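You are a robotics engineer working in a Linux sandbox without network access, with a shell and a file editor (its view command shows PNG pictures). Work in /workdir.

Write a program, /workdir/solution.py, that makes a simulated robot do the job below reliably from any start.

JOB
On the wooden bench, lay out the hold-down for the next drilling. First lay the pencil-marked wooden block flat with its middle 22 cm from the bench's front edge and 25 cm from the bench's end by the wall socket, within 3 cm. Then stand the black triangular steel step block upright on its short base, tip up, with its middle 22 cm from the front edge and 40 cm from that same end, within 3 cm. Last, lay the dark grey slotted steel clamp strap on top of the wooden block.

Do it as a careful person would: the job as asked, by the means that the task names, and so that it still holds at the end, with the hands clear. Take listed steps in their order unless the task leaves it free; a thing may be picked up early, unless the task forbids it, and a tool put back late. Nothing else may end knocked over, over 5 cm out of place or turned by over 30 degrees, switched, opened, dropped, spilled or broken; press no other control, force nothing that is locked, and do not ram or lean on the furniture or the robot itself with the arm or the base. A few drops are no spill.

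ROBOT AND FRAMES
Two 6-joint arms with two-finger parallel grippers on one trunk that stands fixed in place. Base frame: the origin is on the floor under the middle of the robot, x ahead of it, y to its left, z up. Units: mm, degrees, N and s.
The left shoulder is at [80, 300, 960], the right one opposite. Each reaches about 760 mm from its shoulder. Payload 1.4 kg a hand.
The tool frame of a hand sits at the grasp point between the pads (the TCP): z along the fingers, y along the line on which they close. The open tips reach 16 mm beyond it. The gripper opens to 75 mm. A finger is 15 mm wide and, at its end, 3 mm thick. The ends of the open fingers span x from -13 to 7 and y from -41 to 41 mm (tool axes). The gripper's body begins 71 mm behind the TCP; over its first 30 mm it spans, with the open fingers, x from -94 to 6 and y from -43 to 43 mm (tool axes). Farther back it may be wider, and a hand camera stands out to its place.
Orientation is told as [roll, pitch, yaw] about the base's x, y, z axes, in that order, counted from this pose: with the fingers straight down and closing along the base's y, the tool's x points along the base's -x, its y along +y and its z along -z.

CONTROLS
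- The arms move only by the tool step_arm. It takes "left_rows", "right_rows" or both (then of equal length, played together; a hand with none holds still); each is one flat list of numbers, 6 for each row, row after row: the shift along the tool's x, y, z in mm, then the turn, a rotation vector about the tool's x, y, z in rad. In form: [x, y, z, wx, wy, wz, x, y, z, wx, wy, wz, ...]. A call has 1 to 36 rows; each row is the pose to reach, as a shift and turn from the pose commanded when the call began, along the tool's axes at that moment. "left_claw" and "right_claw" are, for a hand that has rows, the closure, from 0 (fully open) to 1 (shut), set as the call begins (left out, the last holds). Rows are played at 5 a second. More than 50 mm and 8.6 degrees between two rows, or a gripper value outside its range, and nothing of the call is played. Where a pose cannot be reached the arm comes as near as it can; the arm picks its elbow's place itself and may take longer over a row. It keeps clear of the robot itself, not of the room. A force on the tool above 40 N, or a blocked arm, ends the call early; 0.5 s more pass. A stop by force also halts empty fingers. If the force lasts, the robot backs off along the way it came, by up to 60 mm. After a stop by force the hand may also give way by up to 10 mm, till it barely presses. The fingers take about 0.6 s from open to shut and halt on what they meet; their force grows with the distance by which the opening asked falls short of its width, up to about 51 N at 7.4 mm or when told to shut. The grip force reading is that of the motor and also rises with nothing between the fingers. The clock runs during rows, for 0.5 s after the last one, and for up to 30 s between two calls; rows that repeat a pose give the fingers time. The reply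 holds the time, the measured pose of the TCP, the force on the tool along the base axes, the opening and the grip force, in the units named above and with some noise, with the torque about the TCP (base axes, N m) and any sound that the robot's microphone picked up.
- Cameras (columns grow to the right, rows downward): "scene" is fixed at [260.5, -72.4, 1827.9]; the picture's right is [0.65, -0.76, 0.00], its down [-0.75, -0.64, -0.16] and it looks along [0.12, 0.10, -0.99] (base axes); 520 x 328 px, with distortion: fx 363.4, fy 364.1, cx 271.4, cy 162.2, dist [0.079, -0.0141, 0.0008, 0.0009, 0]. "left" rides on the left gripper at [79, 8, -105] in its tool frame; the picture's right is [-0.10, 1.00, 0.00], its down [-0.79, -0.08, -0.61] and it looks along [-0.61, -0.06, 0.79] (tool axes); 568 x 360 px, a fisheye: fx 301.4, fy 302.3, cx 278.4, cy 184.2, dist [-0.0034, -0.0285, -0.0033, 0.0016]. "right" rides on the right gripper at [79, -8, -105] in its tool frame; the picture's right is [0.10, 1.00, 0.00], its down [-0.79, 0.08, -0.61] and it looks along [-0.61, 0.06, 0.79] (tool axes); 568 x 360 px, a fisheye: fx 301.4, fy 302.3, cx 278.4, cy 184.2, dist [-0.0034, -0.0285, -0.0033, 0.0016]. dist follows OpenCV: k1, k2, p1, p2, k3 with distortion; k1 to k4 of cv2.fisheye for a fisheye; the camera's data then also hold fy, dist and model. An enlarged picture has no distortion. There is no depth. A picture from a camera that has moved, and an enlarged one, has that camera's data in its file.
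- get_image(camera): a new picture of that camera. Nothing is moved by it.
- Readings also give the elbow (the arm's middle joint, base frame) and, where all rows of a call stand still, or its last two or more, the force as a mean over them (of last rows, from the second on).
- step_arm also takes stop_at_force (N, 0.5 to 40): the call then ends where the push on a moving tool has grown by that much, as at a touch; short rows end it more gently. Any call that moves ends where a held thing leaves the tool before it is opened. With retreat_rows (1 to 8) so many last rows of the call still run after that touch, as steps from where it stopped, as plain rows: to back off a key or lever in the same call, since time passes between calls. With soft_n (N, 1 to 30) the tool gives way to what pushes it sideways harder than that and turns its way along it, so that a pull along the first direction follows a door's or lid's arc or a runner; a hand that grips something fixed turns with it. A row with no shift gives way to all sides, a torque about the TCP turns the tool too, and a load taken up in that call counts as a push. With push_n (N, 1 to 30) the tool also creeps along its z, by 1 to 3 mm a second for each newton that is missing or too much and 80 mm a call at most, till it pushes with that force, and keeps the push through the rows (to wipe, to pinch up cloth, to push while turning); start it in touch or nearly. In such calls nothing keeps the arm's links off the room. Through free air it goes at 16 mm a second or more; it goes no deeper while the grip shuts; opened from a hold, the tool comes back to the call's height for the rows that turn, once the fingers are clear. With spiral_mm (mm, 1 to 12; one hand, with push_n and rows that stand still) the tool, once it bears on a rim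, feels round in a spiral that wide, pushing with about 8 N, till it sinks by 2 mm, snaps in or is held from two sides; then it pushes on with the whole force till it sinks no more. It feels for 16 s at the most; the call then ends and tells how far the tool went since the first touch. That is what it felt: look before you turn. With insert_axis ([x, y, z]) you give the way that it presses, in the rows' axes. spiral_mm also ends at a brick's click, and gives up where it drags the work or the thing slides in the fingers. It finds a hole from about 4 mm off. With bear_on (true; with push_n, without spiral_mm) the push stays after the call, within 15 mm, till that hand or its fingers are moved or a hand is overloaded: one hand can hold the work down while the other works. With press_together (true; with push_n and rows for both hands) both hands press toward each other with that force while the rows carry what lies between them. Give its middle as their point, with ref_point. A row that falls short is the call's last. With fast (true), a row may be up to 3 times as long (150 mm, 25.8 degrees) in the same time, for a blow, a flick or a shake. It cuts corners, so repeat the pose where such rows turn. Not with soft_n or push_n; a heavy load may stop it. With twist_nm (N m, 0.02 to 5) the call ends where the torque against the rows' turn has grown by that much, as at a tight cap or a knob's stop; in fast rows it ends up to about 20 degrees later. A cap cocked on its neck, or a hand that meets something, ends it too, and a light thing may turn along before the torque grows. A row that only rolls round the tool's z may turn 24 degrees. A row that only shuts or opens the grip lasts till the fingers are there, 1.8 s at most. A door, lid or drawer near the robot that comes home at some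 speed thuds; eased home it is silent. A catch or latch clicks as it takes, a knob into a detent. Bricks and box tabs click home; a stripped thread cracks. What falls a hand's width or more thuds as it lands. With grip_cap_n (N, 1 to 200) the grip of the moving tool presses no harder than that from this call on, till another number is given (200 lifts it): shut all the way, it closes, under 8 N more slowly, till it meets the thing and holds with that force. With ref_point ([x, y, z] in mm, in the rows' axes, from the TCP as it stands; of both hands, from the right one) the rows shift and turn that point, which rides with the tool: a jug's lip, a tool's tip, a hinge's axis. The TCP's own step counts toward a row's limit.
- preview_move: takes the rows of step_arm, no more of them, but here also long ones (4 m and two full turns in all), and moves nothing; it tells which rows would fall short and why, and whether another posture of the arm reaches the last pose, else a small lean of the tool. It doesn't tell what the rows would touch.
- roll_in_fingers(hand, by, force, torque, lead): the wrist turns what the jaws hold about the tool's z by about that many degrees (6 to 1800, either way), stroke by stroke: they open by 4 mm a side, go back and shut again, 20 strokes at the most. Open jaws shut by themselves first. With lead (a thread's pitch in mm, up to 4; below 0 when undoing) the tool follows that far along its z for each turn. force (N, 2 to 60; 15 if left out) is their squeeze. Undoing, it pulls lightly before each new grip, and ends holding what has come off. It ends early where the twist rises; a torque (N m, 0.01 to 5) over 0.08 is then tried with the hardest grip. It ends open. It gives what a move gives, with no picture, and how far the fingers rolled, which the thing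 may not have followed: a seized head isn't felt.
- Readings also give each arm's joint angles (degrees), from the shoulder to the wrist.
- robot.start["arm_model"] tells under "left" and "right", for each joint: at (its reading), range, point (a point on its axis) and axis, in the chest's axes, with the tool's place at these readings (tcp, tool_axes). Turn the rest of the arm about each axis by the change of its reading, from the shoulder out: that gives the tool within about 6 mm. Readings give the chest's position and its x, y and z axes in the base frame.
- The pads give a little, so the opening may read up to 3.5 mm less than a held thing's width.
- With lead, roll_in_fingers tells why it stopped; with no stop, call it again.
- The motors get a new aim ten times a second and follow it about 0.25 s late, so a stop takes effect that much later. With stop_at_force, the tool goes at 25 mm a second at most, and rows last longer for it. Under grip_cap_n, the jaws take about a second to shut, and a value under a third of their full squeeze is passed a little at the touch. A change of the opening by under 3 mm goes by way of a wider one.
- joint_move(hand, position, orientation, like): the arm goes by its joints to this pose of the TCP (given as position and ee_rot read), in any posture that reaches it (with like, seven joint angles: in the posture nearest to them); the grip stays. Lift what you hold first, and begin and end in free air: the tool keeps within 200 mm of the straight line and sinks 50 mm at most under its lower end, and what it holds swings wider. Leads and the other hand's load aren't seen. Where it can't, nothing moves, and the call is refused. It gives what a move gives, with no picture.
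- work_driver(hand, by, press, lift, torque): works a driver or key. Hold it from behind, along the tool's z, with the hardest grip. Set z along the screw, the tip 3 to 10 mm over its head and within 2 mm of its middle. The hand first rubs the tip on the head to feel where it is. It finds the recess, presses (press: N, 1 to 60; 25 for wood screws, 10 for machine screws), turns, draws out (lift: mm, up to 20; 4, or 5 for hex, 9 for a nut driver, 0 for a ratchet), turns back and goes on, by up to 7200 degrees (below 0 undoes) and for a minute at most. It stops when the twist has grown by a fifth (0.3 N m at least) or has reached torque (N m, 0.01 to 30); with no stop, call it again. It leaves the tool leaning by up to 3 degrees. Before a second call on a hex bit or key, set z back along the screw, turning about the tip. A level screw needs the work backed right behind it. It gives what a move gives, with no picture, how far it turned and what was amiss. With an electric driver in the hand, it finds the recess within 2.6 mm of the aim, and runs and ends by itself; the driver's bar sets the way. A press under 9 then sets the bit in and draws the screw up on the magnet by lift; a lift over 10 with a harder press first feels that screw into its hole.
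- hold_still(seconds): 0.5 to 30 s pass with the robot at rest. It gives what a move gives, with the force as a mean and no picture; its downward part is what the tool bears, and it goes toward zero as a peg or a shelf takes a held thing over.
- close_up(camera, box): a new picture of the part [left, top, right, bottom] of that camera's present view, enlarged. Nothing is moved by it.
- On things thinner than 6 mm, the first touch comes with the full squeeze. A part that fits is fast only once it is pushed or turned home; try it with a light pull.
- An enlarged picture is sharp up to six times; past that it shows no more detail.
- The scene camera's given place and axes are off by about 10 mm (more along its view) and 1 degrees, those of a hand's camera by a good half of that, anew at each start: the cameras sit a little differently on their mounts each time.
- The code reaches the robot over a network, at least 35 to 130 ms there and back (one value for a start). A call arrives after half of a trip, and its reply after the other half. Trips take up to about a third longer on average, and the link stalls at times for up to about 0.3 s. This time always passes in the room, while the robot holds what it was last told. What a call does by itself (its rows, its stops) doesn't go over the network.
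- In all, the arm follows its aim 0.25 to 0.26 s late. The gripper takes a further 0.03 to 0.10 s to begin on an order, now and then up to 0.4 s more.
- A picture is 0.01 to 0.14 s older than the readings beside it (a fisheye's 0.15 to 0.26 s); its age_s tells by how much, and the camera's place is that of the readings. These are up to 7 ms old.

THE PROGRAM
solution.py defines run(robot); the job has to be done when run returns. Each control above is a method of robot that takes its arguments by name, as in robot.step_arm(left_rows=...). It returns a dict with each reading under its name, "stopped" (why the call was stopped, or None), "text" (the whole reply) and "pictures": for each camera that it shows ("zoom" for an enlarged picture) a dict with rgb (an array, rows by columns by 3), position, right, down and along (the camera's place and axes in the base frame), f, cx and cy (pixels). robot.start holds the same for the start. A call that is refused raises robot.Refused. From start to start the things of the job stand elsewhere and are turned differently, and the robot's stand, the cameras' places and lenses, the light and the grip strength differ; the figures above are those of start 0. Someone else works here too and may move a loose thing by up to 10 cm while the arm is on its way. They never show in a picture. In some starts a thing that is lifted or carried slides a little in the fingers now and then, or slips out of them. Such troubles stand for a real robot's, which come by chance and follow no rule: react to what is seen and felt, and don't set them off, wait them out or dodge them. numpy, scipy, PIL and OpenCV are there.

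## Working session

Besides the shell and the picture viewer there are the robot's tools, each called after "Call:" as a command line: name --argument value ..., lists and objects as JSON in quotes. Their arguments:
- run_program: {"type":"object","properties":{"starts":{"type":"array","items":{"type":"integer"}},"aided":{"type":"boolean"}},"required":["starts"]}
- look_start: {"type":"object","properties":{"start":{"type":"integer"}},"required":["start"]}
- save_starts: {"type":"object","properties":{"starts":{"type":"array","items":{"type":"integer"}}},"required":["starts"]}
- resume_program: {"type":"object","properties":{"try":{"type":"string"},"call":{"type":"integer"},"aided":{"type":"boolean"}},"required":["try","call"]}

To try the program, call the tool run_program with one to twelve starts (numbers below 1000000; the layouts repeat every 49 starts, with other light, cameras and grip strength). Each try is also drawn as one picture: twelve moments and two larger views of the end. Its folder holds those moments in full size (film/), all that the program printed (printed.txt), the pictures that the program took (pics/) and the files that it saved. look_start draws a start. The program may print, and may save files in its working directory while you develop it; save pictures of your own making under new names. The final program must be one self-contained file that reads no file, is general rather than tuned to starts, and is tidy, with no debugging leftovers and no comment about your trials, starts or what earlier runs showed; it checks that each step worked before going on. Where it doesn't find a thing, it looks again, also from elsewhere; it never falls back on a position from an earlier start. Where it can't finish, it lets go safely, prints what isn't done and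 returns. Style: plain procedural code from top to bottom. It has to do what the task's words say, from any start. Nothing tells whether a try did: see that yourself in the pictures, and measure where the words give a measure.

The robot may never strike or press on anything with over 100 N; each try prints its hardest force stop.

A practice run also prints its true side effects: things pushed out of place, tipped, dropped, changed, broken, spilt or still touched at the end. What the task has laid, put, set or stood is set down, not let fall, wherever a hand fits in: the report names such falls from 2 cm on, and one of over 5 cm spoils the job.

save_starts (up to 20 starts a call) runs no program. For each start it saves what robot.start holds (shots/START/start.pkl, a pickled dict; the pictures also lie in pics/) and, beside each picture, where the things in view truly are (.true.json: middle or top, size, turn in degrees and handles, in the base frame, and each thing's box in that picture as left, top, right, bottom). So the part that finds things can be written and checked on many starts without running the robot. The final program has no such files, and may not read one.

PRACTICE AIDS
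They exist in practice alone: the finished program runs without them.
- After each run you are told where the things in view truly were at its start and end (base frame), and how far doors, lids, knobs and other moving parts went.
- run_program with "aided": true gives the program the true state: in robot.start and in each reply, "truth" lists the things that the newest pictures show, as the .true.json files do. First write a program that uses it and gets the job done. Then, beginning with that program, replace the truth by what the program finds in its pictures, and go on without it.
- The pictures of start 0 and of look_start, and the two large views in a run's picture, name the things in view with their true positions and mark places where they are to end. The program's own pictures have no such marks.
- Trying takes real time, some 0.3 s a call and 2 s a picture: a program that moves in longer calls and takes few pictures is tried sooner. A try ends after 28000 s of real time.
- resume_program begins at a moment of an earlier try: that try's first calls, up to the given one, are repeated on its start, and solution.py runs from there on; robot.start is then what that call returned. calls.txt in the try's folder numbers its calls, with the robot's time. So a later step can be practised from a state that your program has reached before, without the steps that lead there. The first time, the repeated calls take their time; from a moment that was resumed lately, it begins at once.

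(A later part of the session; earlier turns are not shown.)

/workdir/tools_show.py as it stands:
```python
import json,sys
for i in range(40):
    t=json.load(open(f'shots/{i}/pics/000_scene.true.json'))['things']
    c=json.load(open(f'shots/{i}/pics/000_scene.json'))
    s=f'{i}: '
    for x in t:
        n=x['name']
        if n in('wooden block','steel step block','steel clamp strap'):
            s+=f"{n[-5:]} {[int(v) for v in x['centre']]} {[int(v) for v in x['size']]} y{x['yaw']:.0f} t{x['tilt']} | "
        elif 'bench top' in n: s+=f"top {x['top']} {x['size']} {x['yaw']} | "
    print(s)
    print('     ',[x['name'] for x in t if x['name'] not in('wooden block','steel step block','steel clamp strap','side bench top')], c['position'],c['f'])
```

View /tmp/m0.png

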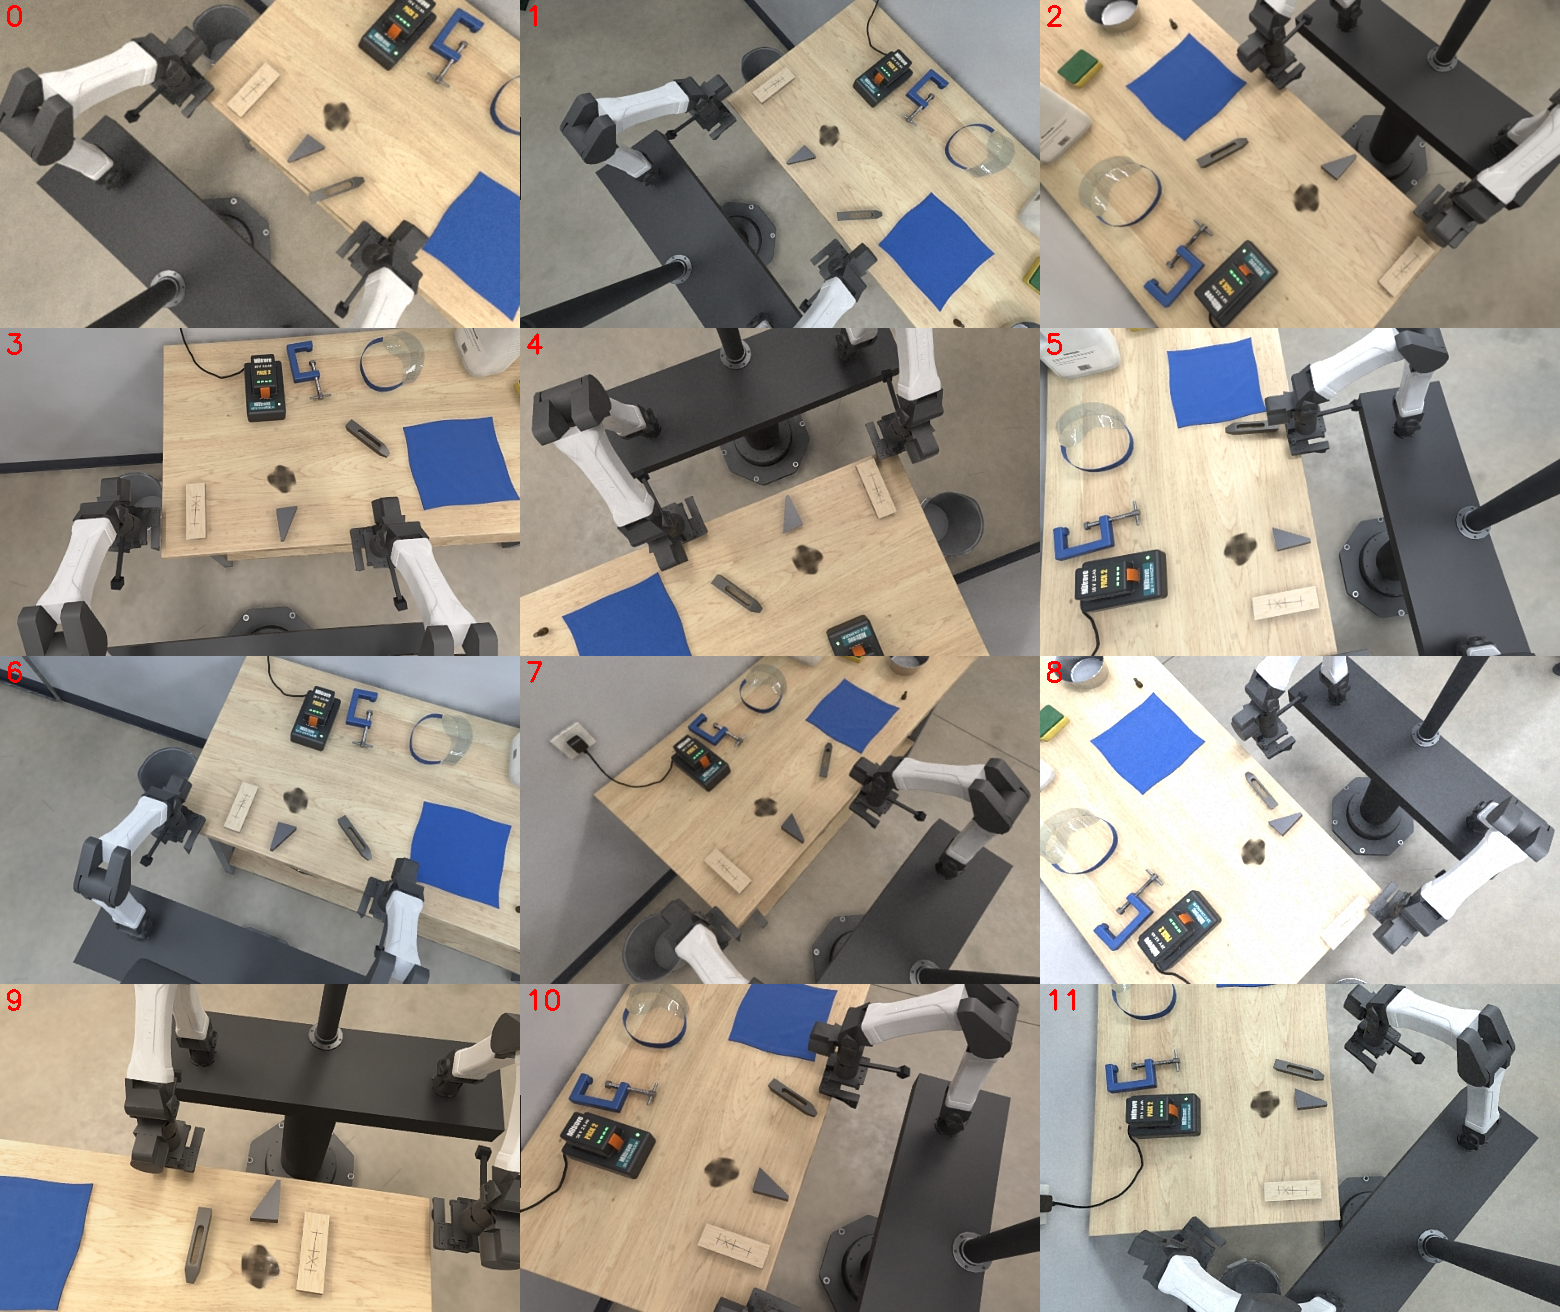

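View /tmp/m12.png

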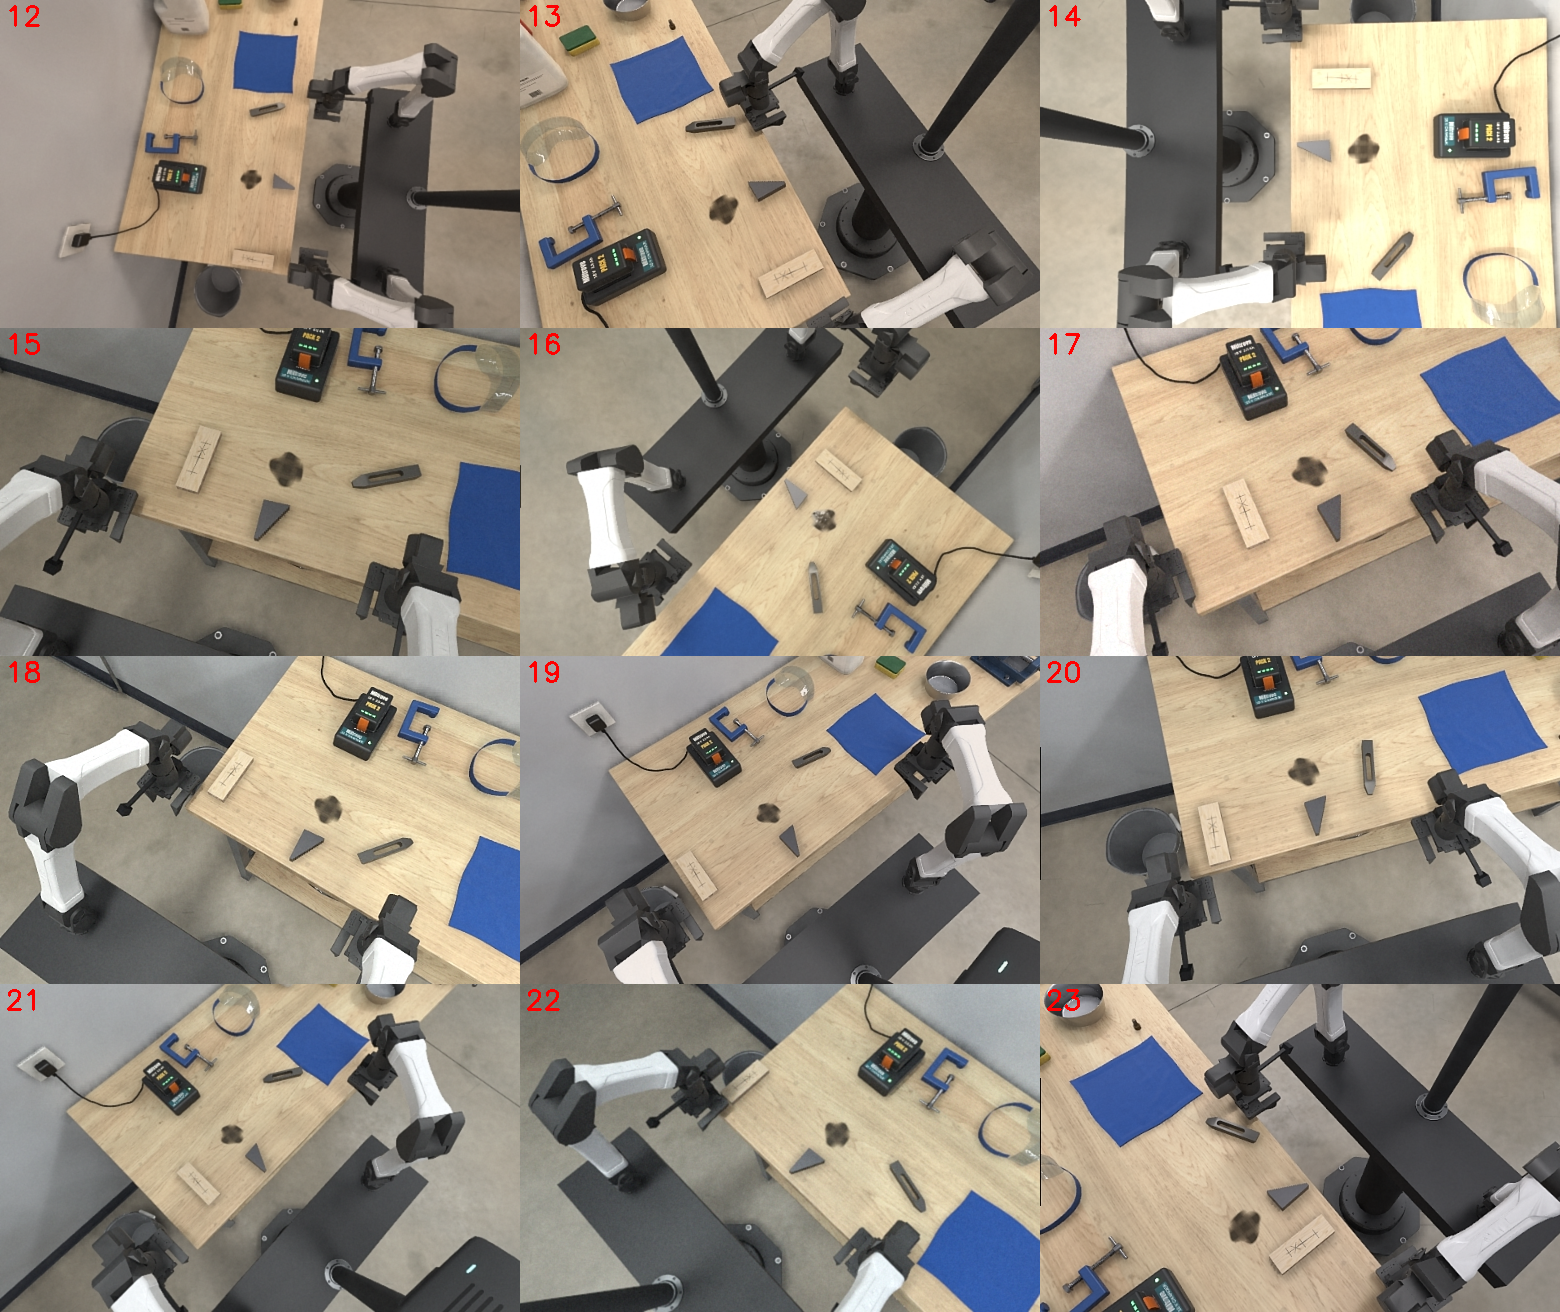

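View /tmp/m24.png

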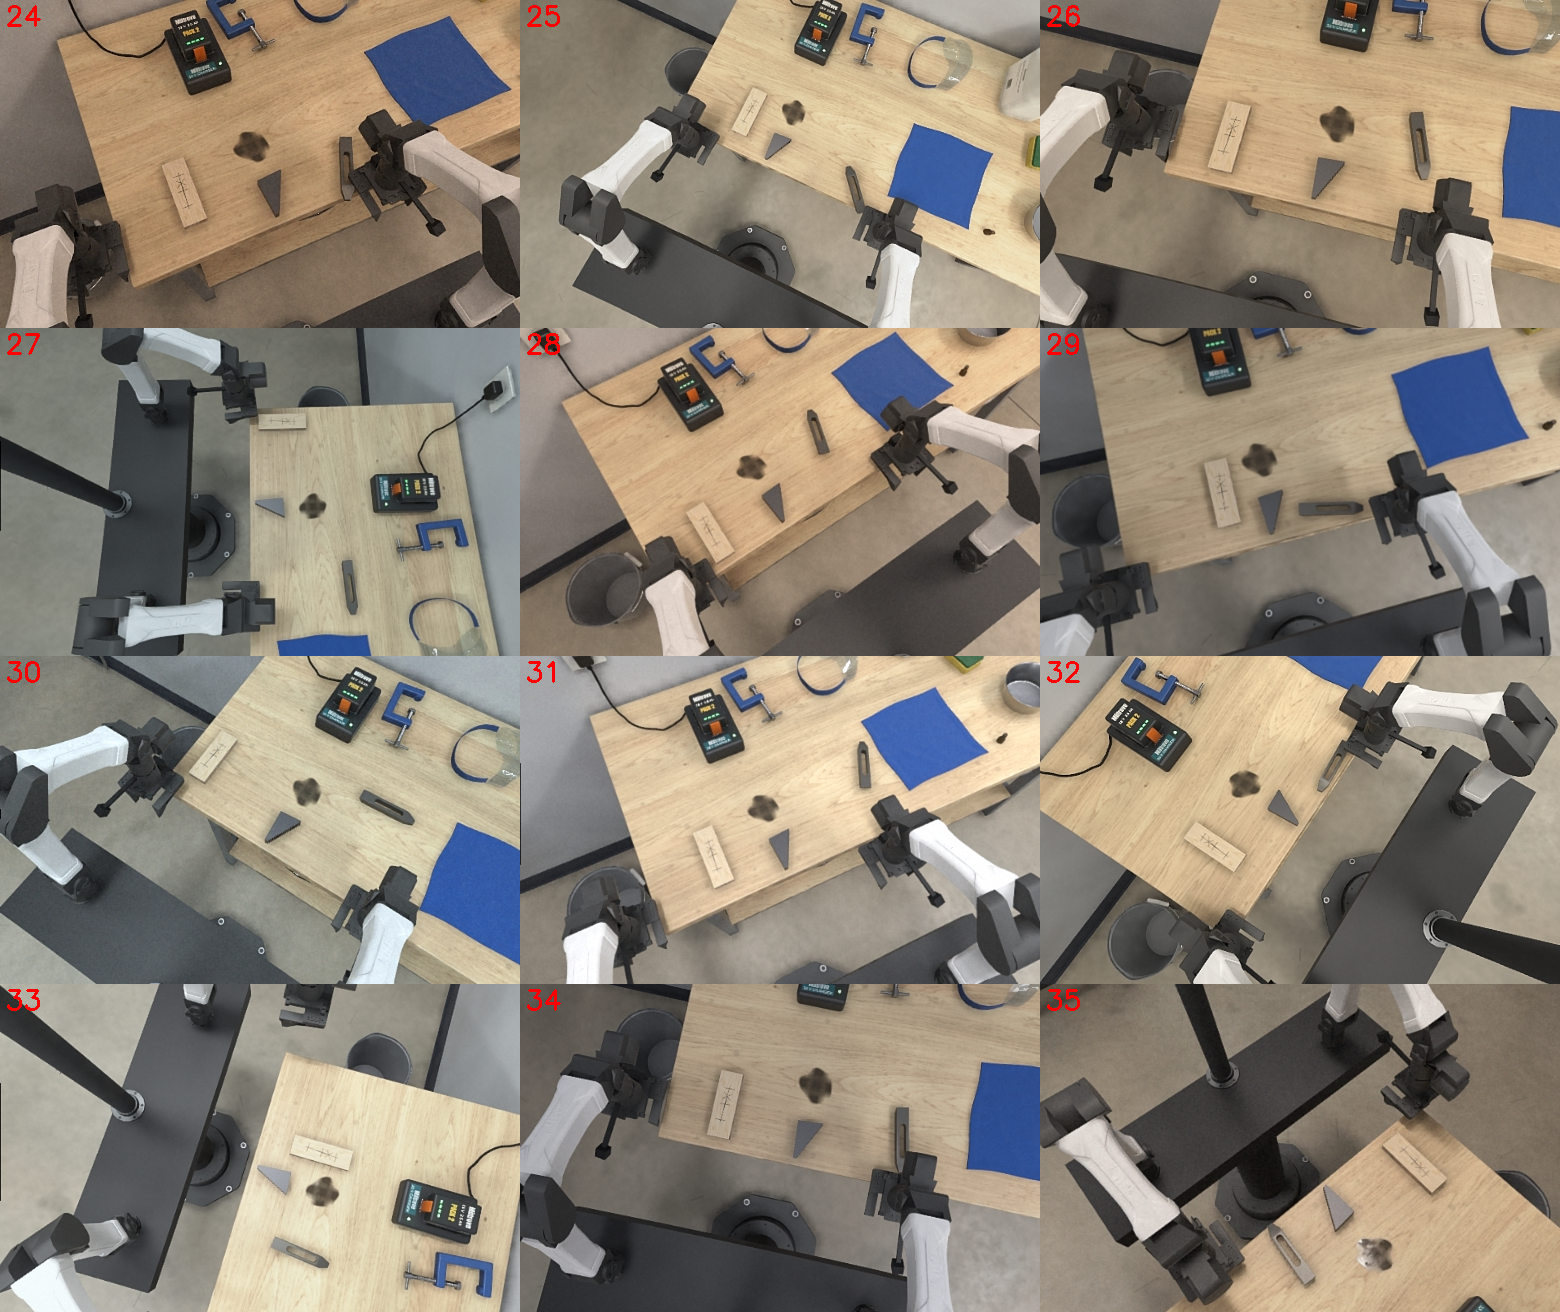

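```bash
mkdir -p /workdir/dev; cd /workdir/dev; cat > kin.py <<'E'
import numpy as np
from scipy.spatial.transform import Rotation as Rot
R0=np.diag([-1.,1.,-1.])
SIDE={'left':1.,'right':-1.}
def rot_from_rpy(rpy): return Rot.from_euler('xyz',rpy,degrees=True).as_matrix()@R0
def rpy_from_rot(R): return Rot.from_matrix(R@R0).as_euler('xyz',degrees=True)
def rz(a): return Rot.from_euler('z',a,degrees=True).as_matrix()
def ry(a): return Rot.from_euler('y',a,degrees=True).as_matrix()
def rx(a): return Rot.from_euler('x',a,degrees=True).as_matrix()
def ik(hand,p,R):
    p=np.asarray(p,float); s=SIDE[hand]
    x,y,z=R[...,0],R[...,1],R[...,2]
    w=p-166.3*z-44*x-np.array([60,300*s,960])
    az=np.arctan2(w[...,1],w[...,0])
    e=np.stack([np.cos(az),np.sin(az),0*az],-1); n=np.stack([-np.sin(az),np.cos(az),0*az],-1)
    zr=(z*e).sum(-1); zn=(z*n).sum(-1)
    q6=np.arcsin(np.clip(zn,-1,1))
    pitch=np.arctan2(zr,z[...,2])%(2*np.pi)
    a=np.hypot(w[...,0],w[...,1])-20-74*np.sin(pitch); b=w[...,2]-74*np.cos(pitch)
    d=np.hypot(a,b); L1,L2=264.,252.2
    bend=np.arccos(np.clip((d*d-L1*L1-L2*L2)/(2*L1*L2),-1,1))
    q2=np.arctan2(a,b)-np.arctan2(L2*np.sin(bend),L1+L2*np.cos(bend))
    q4=bend+np.radians(13.76)
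    q5=pitch-q2-q4
    x0=np.cos(pitch)[...,None]*e-np.sin(pitch)[...,None]*np.array([0,0,1.])
    y0=np.cross(z,x0)
    q7=np.arctan2((x*y0).sum(-1),(x*x0).sum(-1))
    q=np.degrees(np.stack([-s*az,q2,0*az,q4,q5,np.pi/2+s*q6,-s*q7],-1))
    return q,L1+L2-d
def ok(q,slack,m=3,ms=8):
    return (slack>ms)&(abs(q[...,4])<88-m)&(abs(q[...,5]-90)<88-m)&(abs(q[...,6])<118-m)&(q[...,1]<118-m)&(q[...,3]<175-m)
def tool(az,tilt):
    return rz(az)@ry(-tilt)@R0
if __name__=='__main__':
    print(ik('left',[305.9,300.3,887],rot_from_rpy([.3,0,-.3])))
    print(ik('right',[303.3,-301.9,884.2],rot_from_rpy([-.2,.5,0])))
    for z in (912,940):
      for tilt in (-60,-50,-45,-40,-30,-15,0,15,30,35,40,45,50,55,60):
        best=[]
        for az in range(-180,180,5):
            r=np.arange(250,800,2.)
            p=np.stack([60+r,300+0*r,z+0*r],-1)
            q,s=ik('left',p,np.broadcast_to(tool(az,tilt),(len(r),3,3)))
            g=ok(q,s)
            if g.any(): best.append((r[g].max(),az))
        print(z,tilt,max(best))
E
python3 kin.py
```

```text
(array([  0.15833389,   7.82971042,  -0.        , 117.87279676,
        54.29675105,  90.29999908,  -0.14166805]), np.float64(198.65971746753172))
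(array([ -0.26182387,   7.99815126,  -0.        , 118.46198957,
        54.03894004,  90.20228272,  -0.26181553]), np.float64(200.75499136380466))
912 -60 (np.float64(590.0), 115)
912 -50 (np.float64(602.0), 120)
912 -45 (np.float64(594.0), 120)
912 -40 (np.float64(586.0), 120)
912 -30 (np.float64(568.0), 120)
912 -15 (np.float64(540.0), 120)
912 0 (np.float64(500.0), 115)
912 15 (np.float64(508.0), 15)
912 30 (np.float64(576.0), 5)
912 35 (np.float64(598.0), 5)
912 40 (np.float64(620.0), 5)
912 45 (np.float64(642.0), 5)
912 50 (np.float64(664.0), 0)
912 55 (np.float64(682.0), 5)
912 60 (np.float64(702.0), 0)
940 -60 (np.float64(586.0), 115)
940 -50 (np.float64(594.0), 120)
940 -45 (np.float64(586.0), 120)
940 -40 (np.float64(578.0), 120)
940 -30 (np.float64(558.0), 120)
940 -15 (np.float64(530.0), 120)
940 0 (np.float64(476.0), 115)
940 15 (np.float64(496.0), 5)
940 30 (np.float64(564.0), 5)
940 35 (np.float64(588.0), 0)
940 40 (np.float64(610.0), 5)
940 45 (np.float64(632.0), 5)
940 50 (np.float64(654.0), 5)
940 55 (np.float64(674.0), 5)
940 60 (np.float64(694.0), 5)
```

Call:
save_starts --starts '[40,41,42,43,44,45,46,47,48,49,50,60,74]'

```text
shots/40: start.pkl, pics/000_scene.true.json, pics/000_right.true.json, pics/000_left.true.json
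shots/41: start.pkl, pics/000_scene.true.json, pics/000_right.true.json, pics/000_left.true.json
shots/42: start.pkl, pics/000_scene.true.json, pics/000_right.true.json, pics/000_left.true.json
shots/43: start.pkl, pics/000_scene.true.json, pics/000_right.true.json, pics/000_left.true.json
shots/44: start.pkl, pics/000_scene.true.json, pics/000_right.true.json, pics/000_left.true.json
shots/45: start.pkl, pics/000_scene.true.json, pics/000_right.true.json, pics/000_left.true.json
shots/46: start.pkl, pics/000_scene.true.json, pics/000_right.true.json, pics/000_left.true.json
shots/47: start.pkl, pics/000_scene.true.json, pics/000_right.true.json, pics/000_left.true.json
shots/48: start.pkl, pics/000_scene.true.json, pics/000_right.true.json, pics/000_left.true.json
shots/49: start.pkl, pics/000_scene.true.json, pics/000_right.true.json, pics/000_left.true.json
shots/50: start.pkl, pics/000_scene.true.json, pics/000_right.true.json, pics/000_left.true.json
shots/60: start.pkl, pics/000_scene.true.json, pics/000_right.true.json, pics/000_left.true.json
shots/74: start.pkl, pics/000_scene.true.json, pics/000_right.true.json, pics/000_left.true.json
```

```bash
cd /workdir; sed -i 's/range(40)/list(range(40,51))+[60,74]/' tools_show.py; python3 tools_show.py; mv tools_show.py dev/
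cat > dev/mv.py <<'E'
import numpy as np,pickle
from kin import *
def pose(r,h): return np.array(r[h+'_position'],float),rot_from_rpy(r[h+'_ee_rot'])
def rows(p0,R0_,way,step=40,turn=7):
    out=[];pa,Ra=p0,R0_
    for p,R in way:
        p=np.asarray(p,float)
        rv=Rot.from_matrix(Ra.T@R).as_rotvec()
        n=int(max(1,np.ceil(np.linalg.norm(p-pa)/step),np.ceil(np.degrees(np.linalg.norm(rv))/turn)))
        for k in range(1,n+1):
            pk=pa+(p-pa)*k/n;Rk=Ra@Rot.from_rotvec(rv*k/n).as_matrix()
            out+=list(R0_.T@(pk-p0))+list(Rot.from_matrix(R0_.T@Rk).as_rotvec())
        pa,Ra=p,R
    return [float(v) for v in out]
class B:
    def __init__(s,robot):
        s.robot=robot;s.r=robot.start;s.cmd={h:pose(s.r,h) for h in SIDE};s.log=[]
    def go(s,h,way,claw=None,step=40,turn=7,**kw):
        a={h+'_rows':rows(*s.cmd[h],way,step,turn)}
        if claw is not None:a[h+'_claw']=claw
        s.r=s.robot.step_arm(**a,**kw)
        s.cmd[h]=(np.asarray(way[-1][0],float),way[-1][1])
        p,R=pose(s.r,h)
        print(h,'t',s.r['t'],'cmd',s.cmd[h][0].round(1),'err',(p-s.cmd[h][0]).round(1),np.degrees(Rot.from_matrix(R@s.cmd[h][1].T).as_rotvec()).round(1),'F',s.r[h+'_wrist_force'],'w',s.r[h+'_grip_width'],s.r[h+'_grasp_force'],s.r['stopped'],list(s.r.get('pictures',{})))
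        return s.r
    def keep(s,name,r):
        s.log.append((name,r));return r
    def save(s):
        pickle.dump(s.log,open('log.pkl','wb'))
E
cat > solution.py <<'E'
import sys,os
sys.path.insert(0,'/workdir/dev')
from mv import *
def run(robot):
    print(os.getcwd(),os.listdir('.'))
    b=B(robot)
    b.keep('start',robot.start)
    for h,s in SIDE.items():
        b.go(h,[((280,300*s,900),R0),((280,300*s,1060),R0)])
    print(b.r['text'])
    b.keep('scene',robot.get_image(camera='scene'))
    r=b.keep('z1',robot.close_up(camera='scene',box=[220,55,350,137]))
    print(r['text']); print({k:v for k,v in r['pictures']['zoom'].items() if k!='rgb'},r['pictures']['zoom']['rgb'].shape)
    b.keep('z2',robot.close_up(camera='scene',box=[265,122,352,177]))
    b.keep('z3',robot.close_up(camera='scene',box=[295,160,382,215]))
    b.keep('z4',robot.close_up(camera='scene',box=[170,30,430,250]))
    for i,(p,az,t) in enumerate([((440,173,1020),0,30),((460,173,960),0,35),((420,-37,1020),0,30),((420,-37,960),0,45),((540,50,1020),-25,40)]):
        b.go('left',[(p,tool(az,t))])
        robot.hold_still(seconds=0.5)
        b.keep('l%d'%i,robot.get_image(camera='left'))
    b.keep('lz',robot.close_up(camera='left',box=[200,100,360,260]))
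    b.go('left',[((400,100,1050),tool(0,30))])
    b.go('right',[((400,-150,1050),tool(90,60))])
    b.keep('r',robot.get_image(camera='right'))
    b.keep('scene2',robot.get_image(camera='scene'))
    b.save()
E
```

```text
40: block [515, 157, 909] [150, 50, 18] y0 t0 | top [693.0, -450.0, 900.0] [1488.0, 638.0] -90.0 | block [428, -37, 913] [25, 56, 84] y-176 t90 | strap [501, -277, 910] [27, 144, 20] y-75 t0 | 
      ['microfibre cloth', 'left side bench drawer', 'spare cap screw'] [592.2, -177.4, 1798.5] 379.2
41: block [542, 247, 909] [150, 50, 18] y0 t0 | top [743.0, -400.0, 900.0] [1488.0, 638.0] -90.0 | block [478, 13, 913] [25, 56, 84] y-176 t90 | strap [543, -204, 910] [27, 144, 20] y141 t0 | 
      ['microfibre cloth', 'left side bench drawer', 'spare cap screw'] [668.7, -164.0, 1803.7] 405.7
42: block [510, 254, 909] [150, 50, 18] y0 t0 | top [743.0, -400.0, 900.0] [1488.0, 638.0] -90.0 | block [478, 13, 913] [25, 56, 84] y-176 t90 | strap [680, -169, 910] [27, 144, 20] y157 t0 | 
      ['microfibre cloth', 'left side bench drawer', 'spare cap screw'] [480.6, -134.0, 1863.6] 377.9
43: block [527, 95, 909] [150, 50, 18] y0 t0 | top [693.0, -450.0, 900.0] [1488.0, 638.0] -90.0 | block [428, -37, 913] [25, 56, 84] y-176 t90 | strap [391, -207, 910] [27, 144, 20] y-11 t0 | 
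      ['left side bench drawer', 'microfibre cloth', 'spare cap screw'] [130.0, 10.5, 1801.0] 409.8
44: block [502, 232, 909] [150, 50, 18] y0 t0 | top [693.0, -450.0, 900.0] [1488.0, 638.0] -90.0 | block [428, -37, 913] [25, 56, 84] y-176 t90 | strap [448, -266, 910] [27, 144, 20] y38 t0 | 
      ['left side bench drawer', 'microfibre cloth', 'spare cap screw'] [163.6, -84.2, 1820.5] 441.8
45: block [419, 23, 909] [150, 50, 18] y0 t0 | top [643.0, -500.0, 900.0] [1488.0, 638.0] -90.0 | block [378, -87, 913] [25, 56, 84] y-176 t90 | strap [366, -263, 910] [27, 144, 20] y-33 t0 | 
      ['microfibre cloth', 'spare cap screw'] [203.9, -145.8, 1875.7] 372.4
46: block [457, 150, 909] [150, 50, 18] y0 t0 | top [693.0, -450.0, 900.0] [1488.0, 638.0] -90.0 | block [428, -37, 913] [25, 56, 84] y-176 t90 | strap [478, -168, 910] [27, 144, 20] y-162 t0 | 
      ['left side bench drawer', 'microfibre cloth', 'spare cap screw'] [93.5, -55.1, 1781.2] 441.8
47: block [523, 156, 909] [150, 50, 18] y0 t0 | top [693.0, -450.0, 900.0] [1488.0, 638.0] -90.0 | block [428, -37, 913] [25, 56, 84] y-176 t90 | strap [531, -199, 910] [27, 144, 20] y102 t0 | 
      ['left side bench drawer', 'microfibre cloth', 'spare cap screw'] [66.7, -74.4, 2143.2] 441.8
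48: block [526, 134, 909] [150, 50, 18] y0 t0 | top [693.0, -500.0, 900.0] [1488.0, 638.0] -90.0 | block [428, -87, 913] [25, 56, 84] y-176 t90 | strap [420, -289, 910] [27, 144, 20] y96 t0 | 
      ['left side bench drawer', 'microfibre cloth'] [309.9, 52.7, 1835.1] 390.7
49: block [464, 173, 909] [150, 50, 18] y0 t0 | top [693.0, -450.0, 900.0] [1488.0, 638.0] -90.0 | block [428, -37, 913] [25, 56, 84] y-176 t90 | strap [415, -151, 910] [27, 144, 20] y-118 t0 | 
      ['left side bench drawer', 'microfibre cloth', 'spare cap screw'] [155.8, -167.6, 1791.0] 386.9
50: block [576, 277, 909] [150, 50, 18] y0 t0 | top [743.0, -400.0, 900.0] [1488.0, 638.0] -90.0 | block [478, 13, 913] [25, 56, 84] y-176 t90 | strap [507, -242, 910] [27, 144, 20] y-126 t0 | 
      ['microfibre cloth', 'spare cap screw', 'left side bench drawer'] [392.4, 99.3, 1869.7] 332.5
60: block [336, 146, 909] [150, 50, 18] y45 t0 | top [950.0, -182.0, 900.0] [1488.0, 638.0] -45.0 | block [471, -77, 913] [25, 56, 84] y-131 t90 | strap [548, -114, 910] [27, 144, 20] y117 t0 | 
      ['battery charger cord', 'left side bench drawer', 'pack two catch', 'battery charger', 'drill battery'] [616.9, 255.7, 1825.2] 441.8
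74: block [597, 193, 909] [150, 50, 18] y0 t0 | top [793.0, -350.0, 900.0] [1488.0, 638.0] -90.0 | block [528, 63, 913] [25, 56, 84] y-176 t90 | strap [517, -198, 910] [27, 144, 20] y-51 t0 | 
      ['microfibre cloth', 'spare cap screw', 'left side bench drawer'] [596.9, -219.4, 1798.9] 441.8
```

Call:
run_program --starts '[0]' --aided true

```text
start 0: the program ran to its end; ended at 22 s after 27 calls; force stops 0; side effects: none; picture: runs/005_start0/film.png
truly, at the start (base frame, mm): wooden block middle [464.0, 173.0, 909.0], turned 0.0 degrees; side bench top top [693.0, -450.0, 900.0], turned -90.0 degrees; steel step block middle [428.0, -37.0, 913.0], turned -176.0 degrees; steel clamp strap middle [415.0, -151.0, 910.0], turned -118.0 degrees; left side bench drawer middle [566.0, -121.0, 778.0], slid to 0.0 (shut 0.0, open 415.0); microfibre cloth middle [570.0, -508.0, 903.0], its own corners [[451.0, -642.0, 903.0], [694.0, -629.0, 904.0], [684.0, -383.0, 903.0], [440.0, -395.0, 904.0]], 100% lying open; spare cap screw middle [468.0, -690.0, 916.0], turned 0.0 degrees
truly, at the end (base frame, mm): wooden block middle [464.0, 173.0, 909.0], turned 0.0 degrees; side bench top top [693.0, -450.0, 900.0], turned -90.0 degrees; steel step block middle [428.0, -37.0, 913.0], turned -176.0 degrees; steel clamp strap middle [415.0, -151.0, 910.0], turned -118.0 degrees; pack two catch middle [782.0, 0.0, 973.0], turned to -0.0 degrees (shut 0.0, open 9.0); microfibre cloth middle [570.0, -508.0, 903.0], its own corners [[451.0, -642.0, 903.0], [694.0, -629.0, 904.0], [684.0, -383.0, 903.0], [440.0, -395.0, 904.0]], 100% lying open; battery charger middle [818.0, 0.0, 929.0], turned -90.0 degrees; drill battery middle [838.0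, 0.0, 975.0], turned -90.0 degrees
truly, parts that move: left side bench drawer slides from 0 (shut) to 415 (open) mm: 0 at the start, 0 to 0 on the way, 0 at the end; pack two catch turns from 0 (shut) to 9 (open) degrees: -0 at the start, -0 to -0 on the way, -0 at the end; g clamp screw turns from 5000 (shut) to 0 (open) degrees: -0 at the start, -0 to -0 on the way, -0 at the end; g clamp pad slides from -25 (shut) to 42 (open) mm: -0 at the start, -0 to -0 on the way, -0 at the end
/workdir/runs/005_start0 ['.link', 'solution.py', 'printed.txt', 'pics']
left t 1.6 cmd [ 280.  300. 1060.] err [ -1.4   1.6 -26.5] [ 0.2 -0.2  0.1] F [-3.5, -0.6, -3.3] w 75.1 0.1 None []
right t 3.1 cmd [ 280. -300. 1060.] err [ -0.8  -0.6 -26.2] [-0.1 -0.1  0.2] F [-3.2, -1.6, -2.2] w 75.1 0.1 None []
t: 3.1
left_position: [278.7, 301.6, 1033.5]
left_ee_rot: [0.2, -0.3, 0.1]
left_wrist_force: [-2.8, -0.8, -2.6]
left_wrist_torque: [-0.01, -0.04, 0.05]
left_grip_width: 75.1
left_grasp_force: 0.0
left_joint angles: [-0.2, -1.2, 0.0, 93.5, 87.4, 90.2, -0.1]
left_elbow: [74.0, 300.0, 1224.1]
right_position: [279.2, -300.6, 1033.8]
right_ee_rot: [-0.1, -0.1, 0.2]
right_wrist_force: [-3.2, -1.6, -2.2]
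right_wrist_torque: [-0.03, -0.02, 0.03]
right_grip_width: 75.1
right_grasp_force: 0.1
right_joint angles: [0.0, -0.9, 0.0, 93.2, 87.7, 90.1, -0.2]
right_elbow: [76.2, -300.1, 1223.8]
right hand out of reach, approached as far as the arm can: row 5 (row 5: joint 4 at its end (1 is at the shoulder); short by 24.0 mm and 0.0 degrees)
right joints allow a turn about the tool's z of: [70.0, -70.0]
chest position: [-0.1, 0.1, 959.8]
chest axes: [[1.0, 0.0, 0.0], [0.0, 1.0, 0.0], [0.0, 0.0, 1.0]]
4.01 times; it has an f, cx and cy of its own
{'position': array([ 260.5,  -72.4, 1827.9]), 'right': array([ 0.6484, -0.7613,  0.    ]), 'down': array([-0.752 , -0.6404, -0.1566]), 'along': array([ 0.1192,  0.1015, -0.9877]), 'f': 1458.6, 'cx': 205.8, 'cy': 427.4, 'age_s': 0.09} (327, 520, 3)
left t 5.5 cmd [ 440.  173. 1020.] err [ -2.7   1.6 -23.2] [ 0.   0.3 -0.1] F [1.2, 0.8, 1.1] w 75.1 0.1 None []
left t 7.6 cmd [460. 173. 960.] err [ -0.5  -0.7 -17.4] [-0.5 -0.7  0.1] F [1.4, -0.1, 2.2] w 75.1 0.0 None []
left t 10.5 cmd [ 420.  -37. 1020.] err [ -0.2  -0.9 -22. ] [-0.3 -0.3 -0.4] F [-5.8, 7.5, -4.7] w 75.1 0.1 None []
left t 12.8 cmd [420. -37. 960.] err [  1.3  -1.5 -28.3] [-0.2  0.5  0.3] F [4.4, -6.7, 1.5] w 75.1 0.1 None []
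left t 15.2 cmd [ 540.   50. 1020.] err [ -1.3   1.6 -24.5] [-0.  -0.4  0.3] F [-10.5, 5.1, -4.3] w 75.1 0.0 None []
left t 17.8 cmd [ 400.  100. 1050.] err [  4.9  -0.7 -27.1] [-0.2 -0.3 -0.4] F [5.7, -2.9, 3.2] w 75.1 0.1 None []
right t 21.4 cmd [ 400. -150. 1050.] err [ -0.8  -2.6 -24.5] [-0.5 -0.3 -0.3] F [-5.7, 1.8, -1.4] w 75.1 0.1 None []
```

```bash
cd /workdir/runs/005_start0; ls . pics film; cat calls.txt | head -40; python3 -c "
import cv2,glob,numpy as np
f=sorted(glob.glob('pics/*zoom*.png'));print(f)
ims=[cv2.resize(cv2.imread(x),(780,492),interpolation=cv2.INTER_CUBIC) for x in f[:4]]
cv2.imwrite('/tmp/a.png',np.vstack([np.hstack(ims[:2]),np.hstack(ims[2:])]))
f=sorted(glob.glob('pics/*left.png')+glob.glob('pics/*right.png'));print(f)
ims=[cv2.imread(x) for x in f[2:8]]
cv2.imwrite('/tmp/b.png',np.vstack([np.hstack(ims[:3]),np.hstack(ims[3:])]))
"
```

```text
.:
calls.txt
film
film.png
log.pkl
pics
printed.txt
solution.py

film:
00_0s.png
01_3s.png
02_3s.png
03_9s.png
04_9s.png
05_14s.png
06_14s.png
07_21s.png
08_21s.png
09_22s.png
10_22s.png
11_22s.png

pics:
000_left.json
000_left.png
000_right.json
000_right.png
000_scene.json
000_scene.png
003_scene.json
003_scene.png
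004_zoom.json
004_zoom.png
005_zoom.json
005_zoom.png
006_zoom.json
006_zoom.png
007_zoom.json
007_zoom.png
010_left.json
010_left.png
014_left.json
014_left.png
017_left.json
017_left.png
021_left.json
021_left.png
024_left.json
024_left.png
025_zoom.json
025_zoom.png
029_right.json
029_right.png
030_scene.json
030_scene.png
1 1.6 s step_arm
2 3.1 s step_arm
3 3.2 s get_image
4 3.3 s close_up
5 3.4 s close_up
6 3.4 s close_up
7 3.5 s close_up
8 5.5 s step_arm
9 6.5 s hold_still
10 6.6 s get_image
11 7.6 s step_arm
12 8.6 s hold_still
13 8.7 s get_image
14 10.5 s step_arm
15 11.5 s hold_still
16 11.6 s get_image
17 12.8 s step_arm
18 13.8 s hold_still
19 13.9 s get_image
20 15.2 s step_arm
21 16.3 s hold_still
22 16.4 s get_image
23 16.4 s close_up
24 17.8 s step_arm
25 21.4 s step_arm
26 21.4 s get_image
27 21.5 s get_image
['pics/004_zoom.png', 'pics/005_zoom.png', 'pics/006_zoom.png', 'pics/007_zoom.png', 'pics/025_zoom.png']
['pics/000_left.png', 'pics/000_right.png', 'pics/010_left.png', 'pics/014_left.png', 'pics/017_left.png', 'pics/021_left.png', 'pics/024_left.png', 'pics/029_right.png']
```

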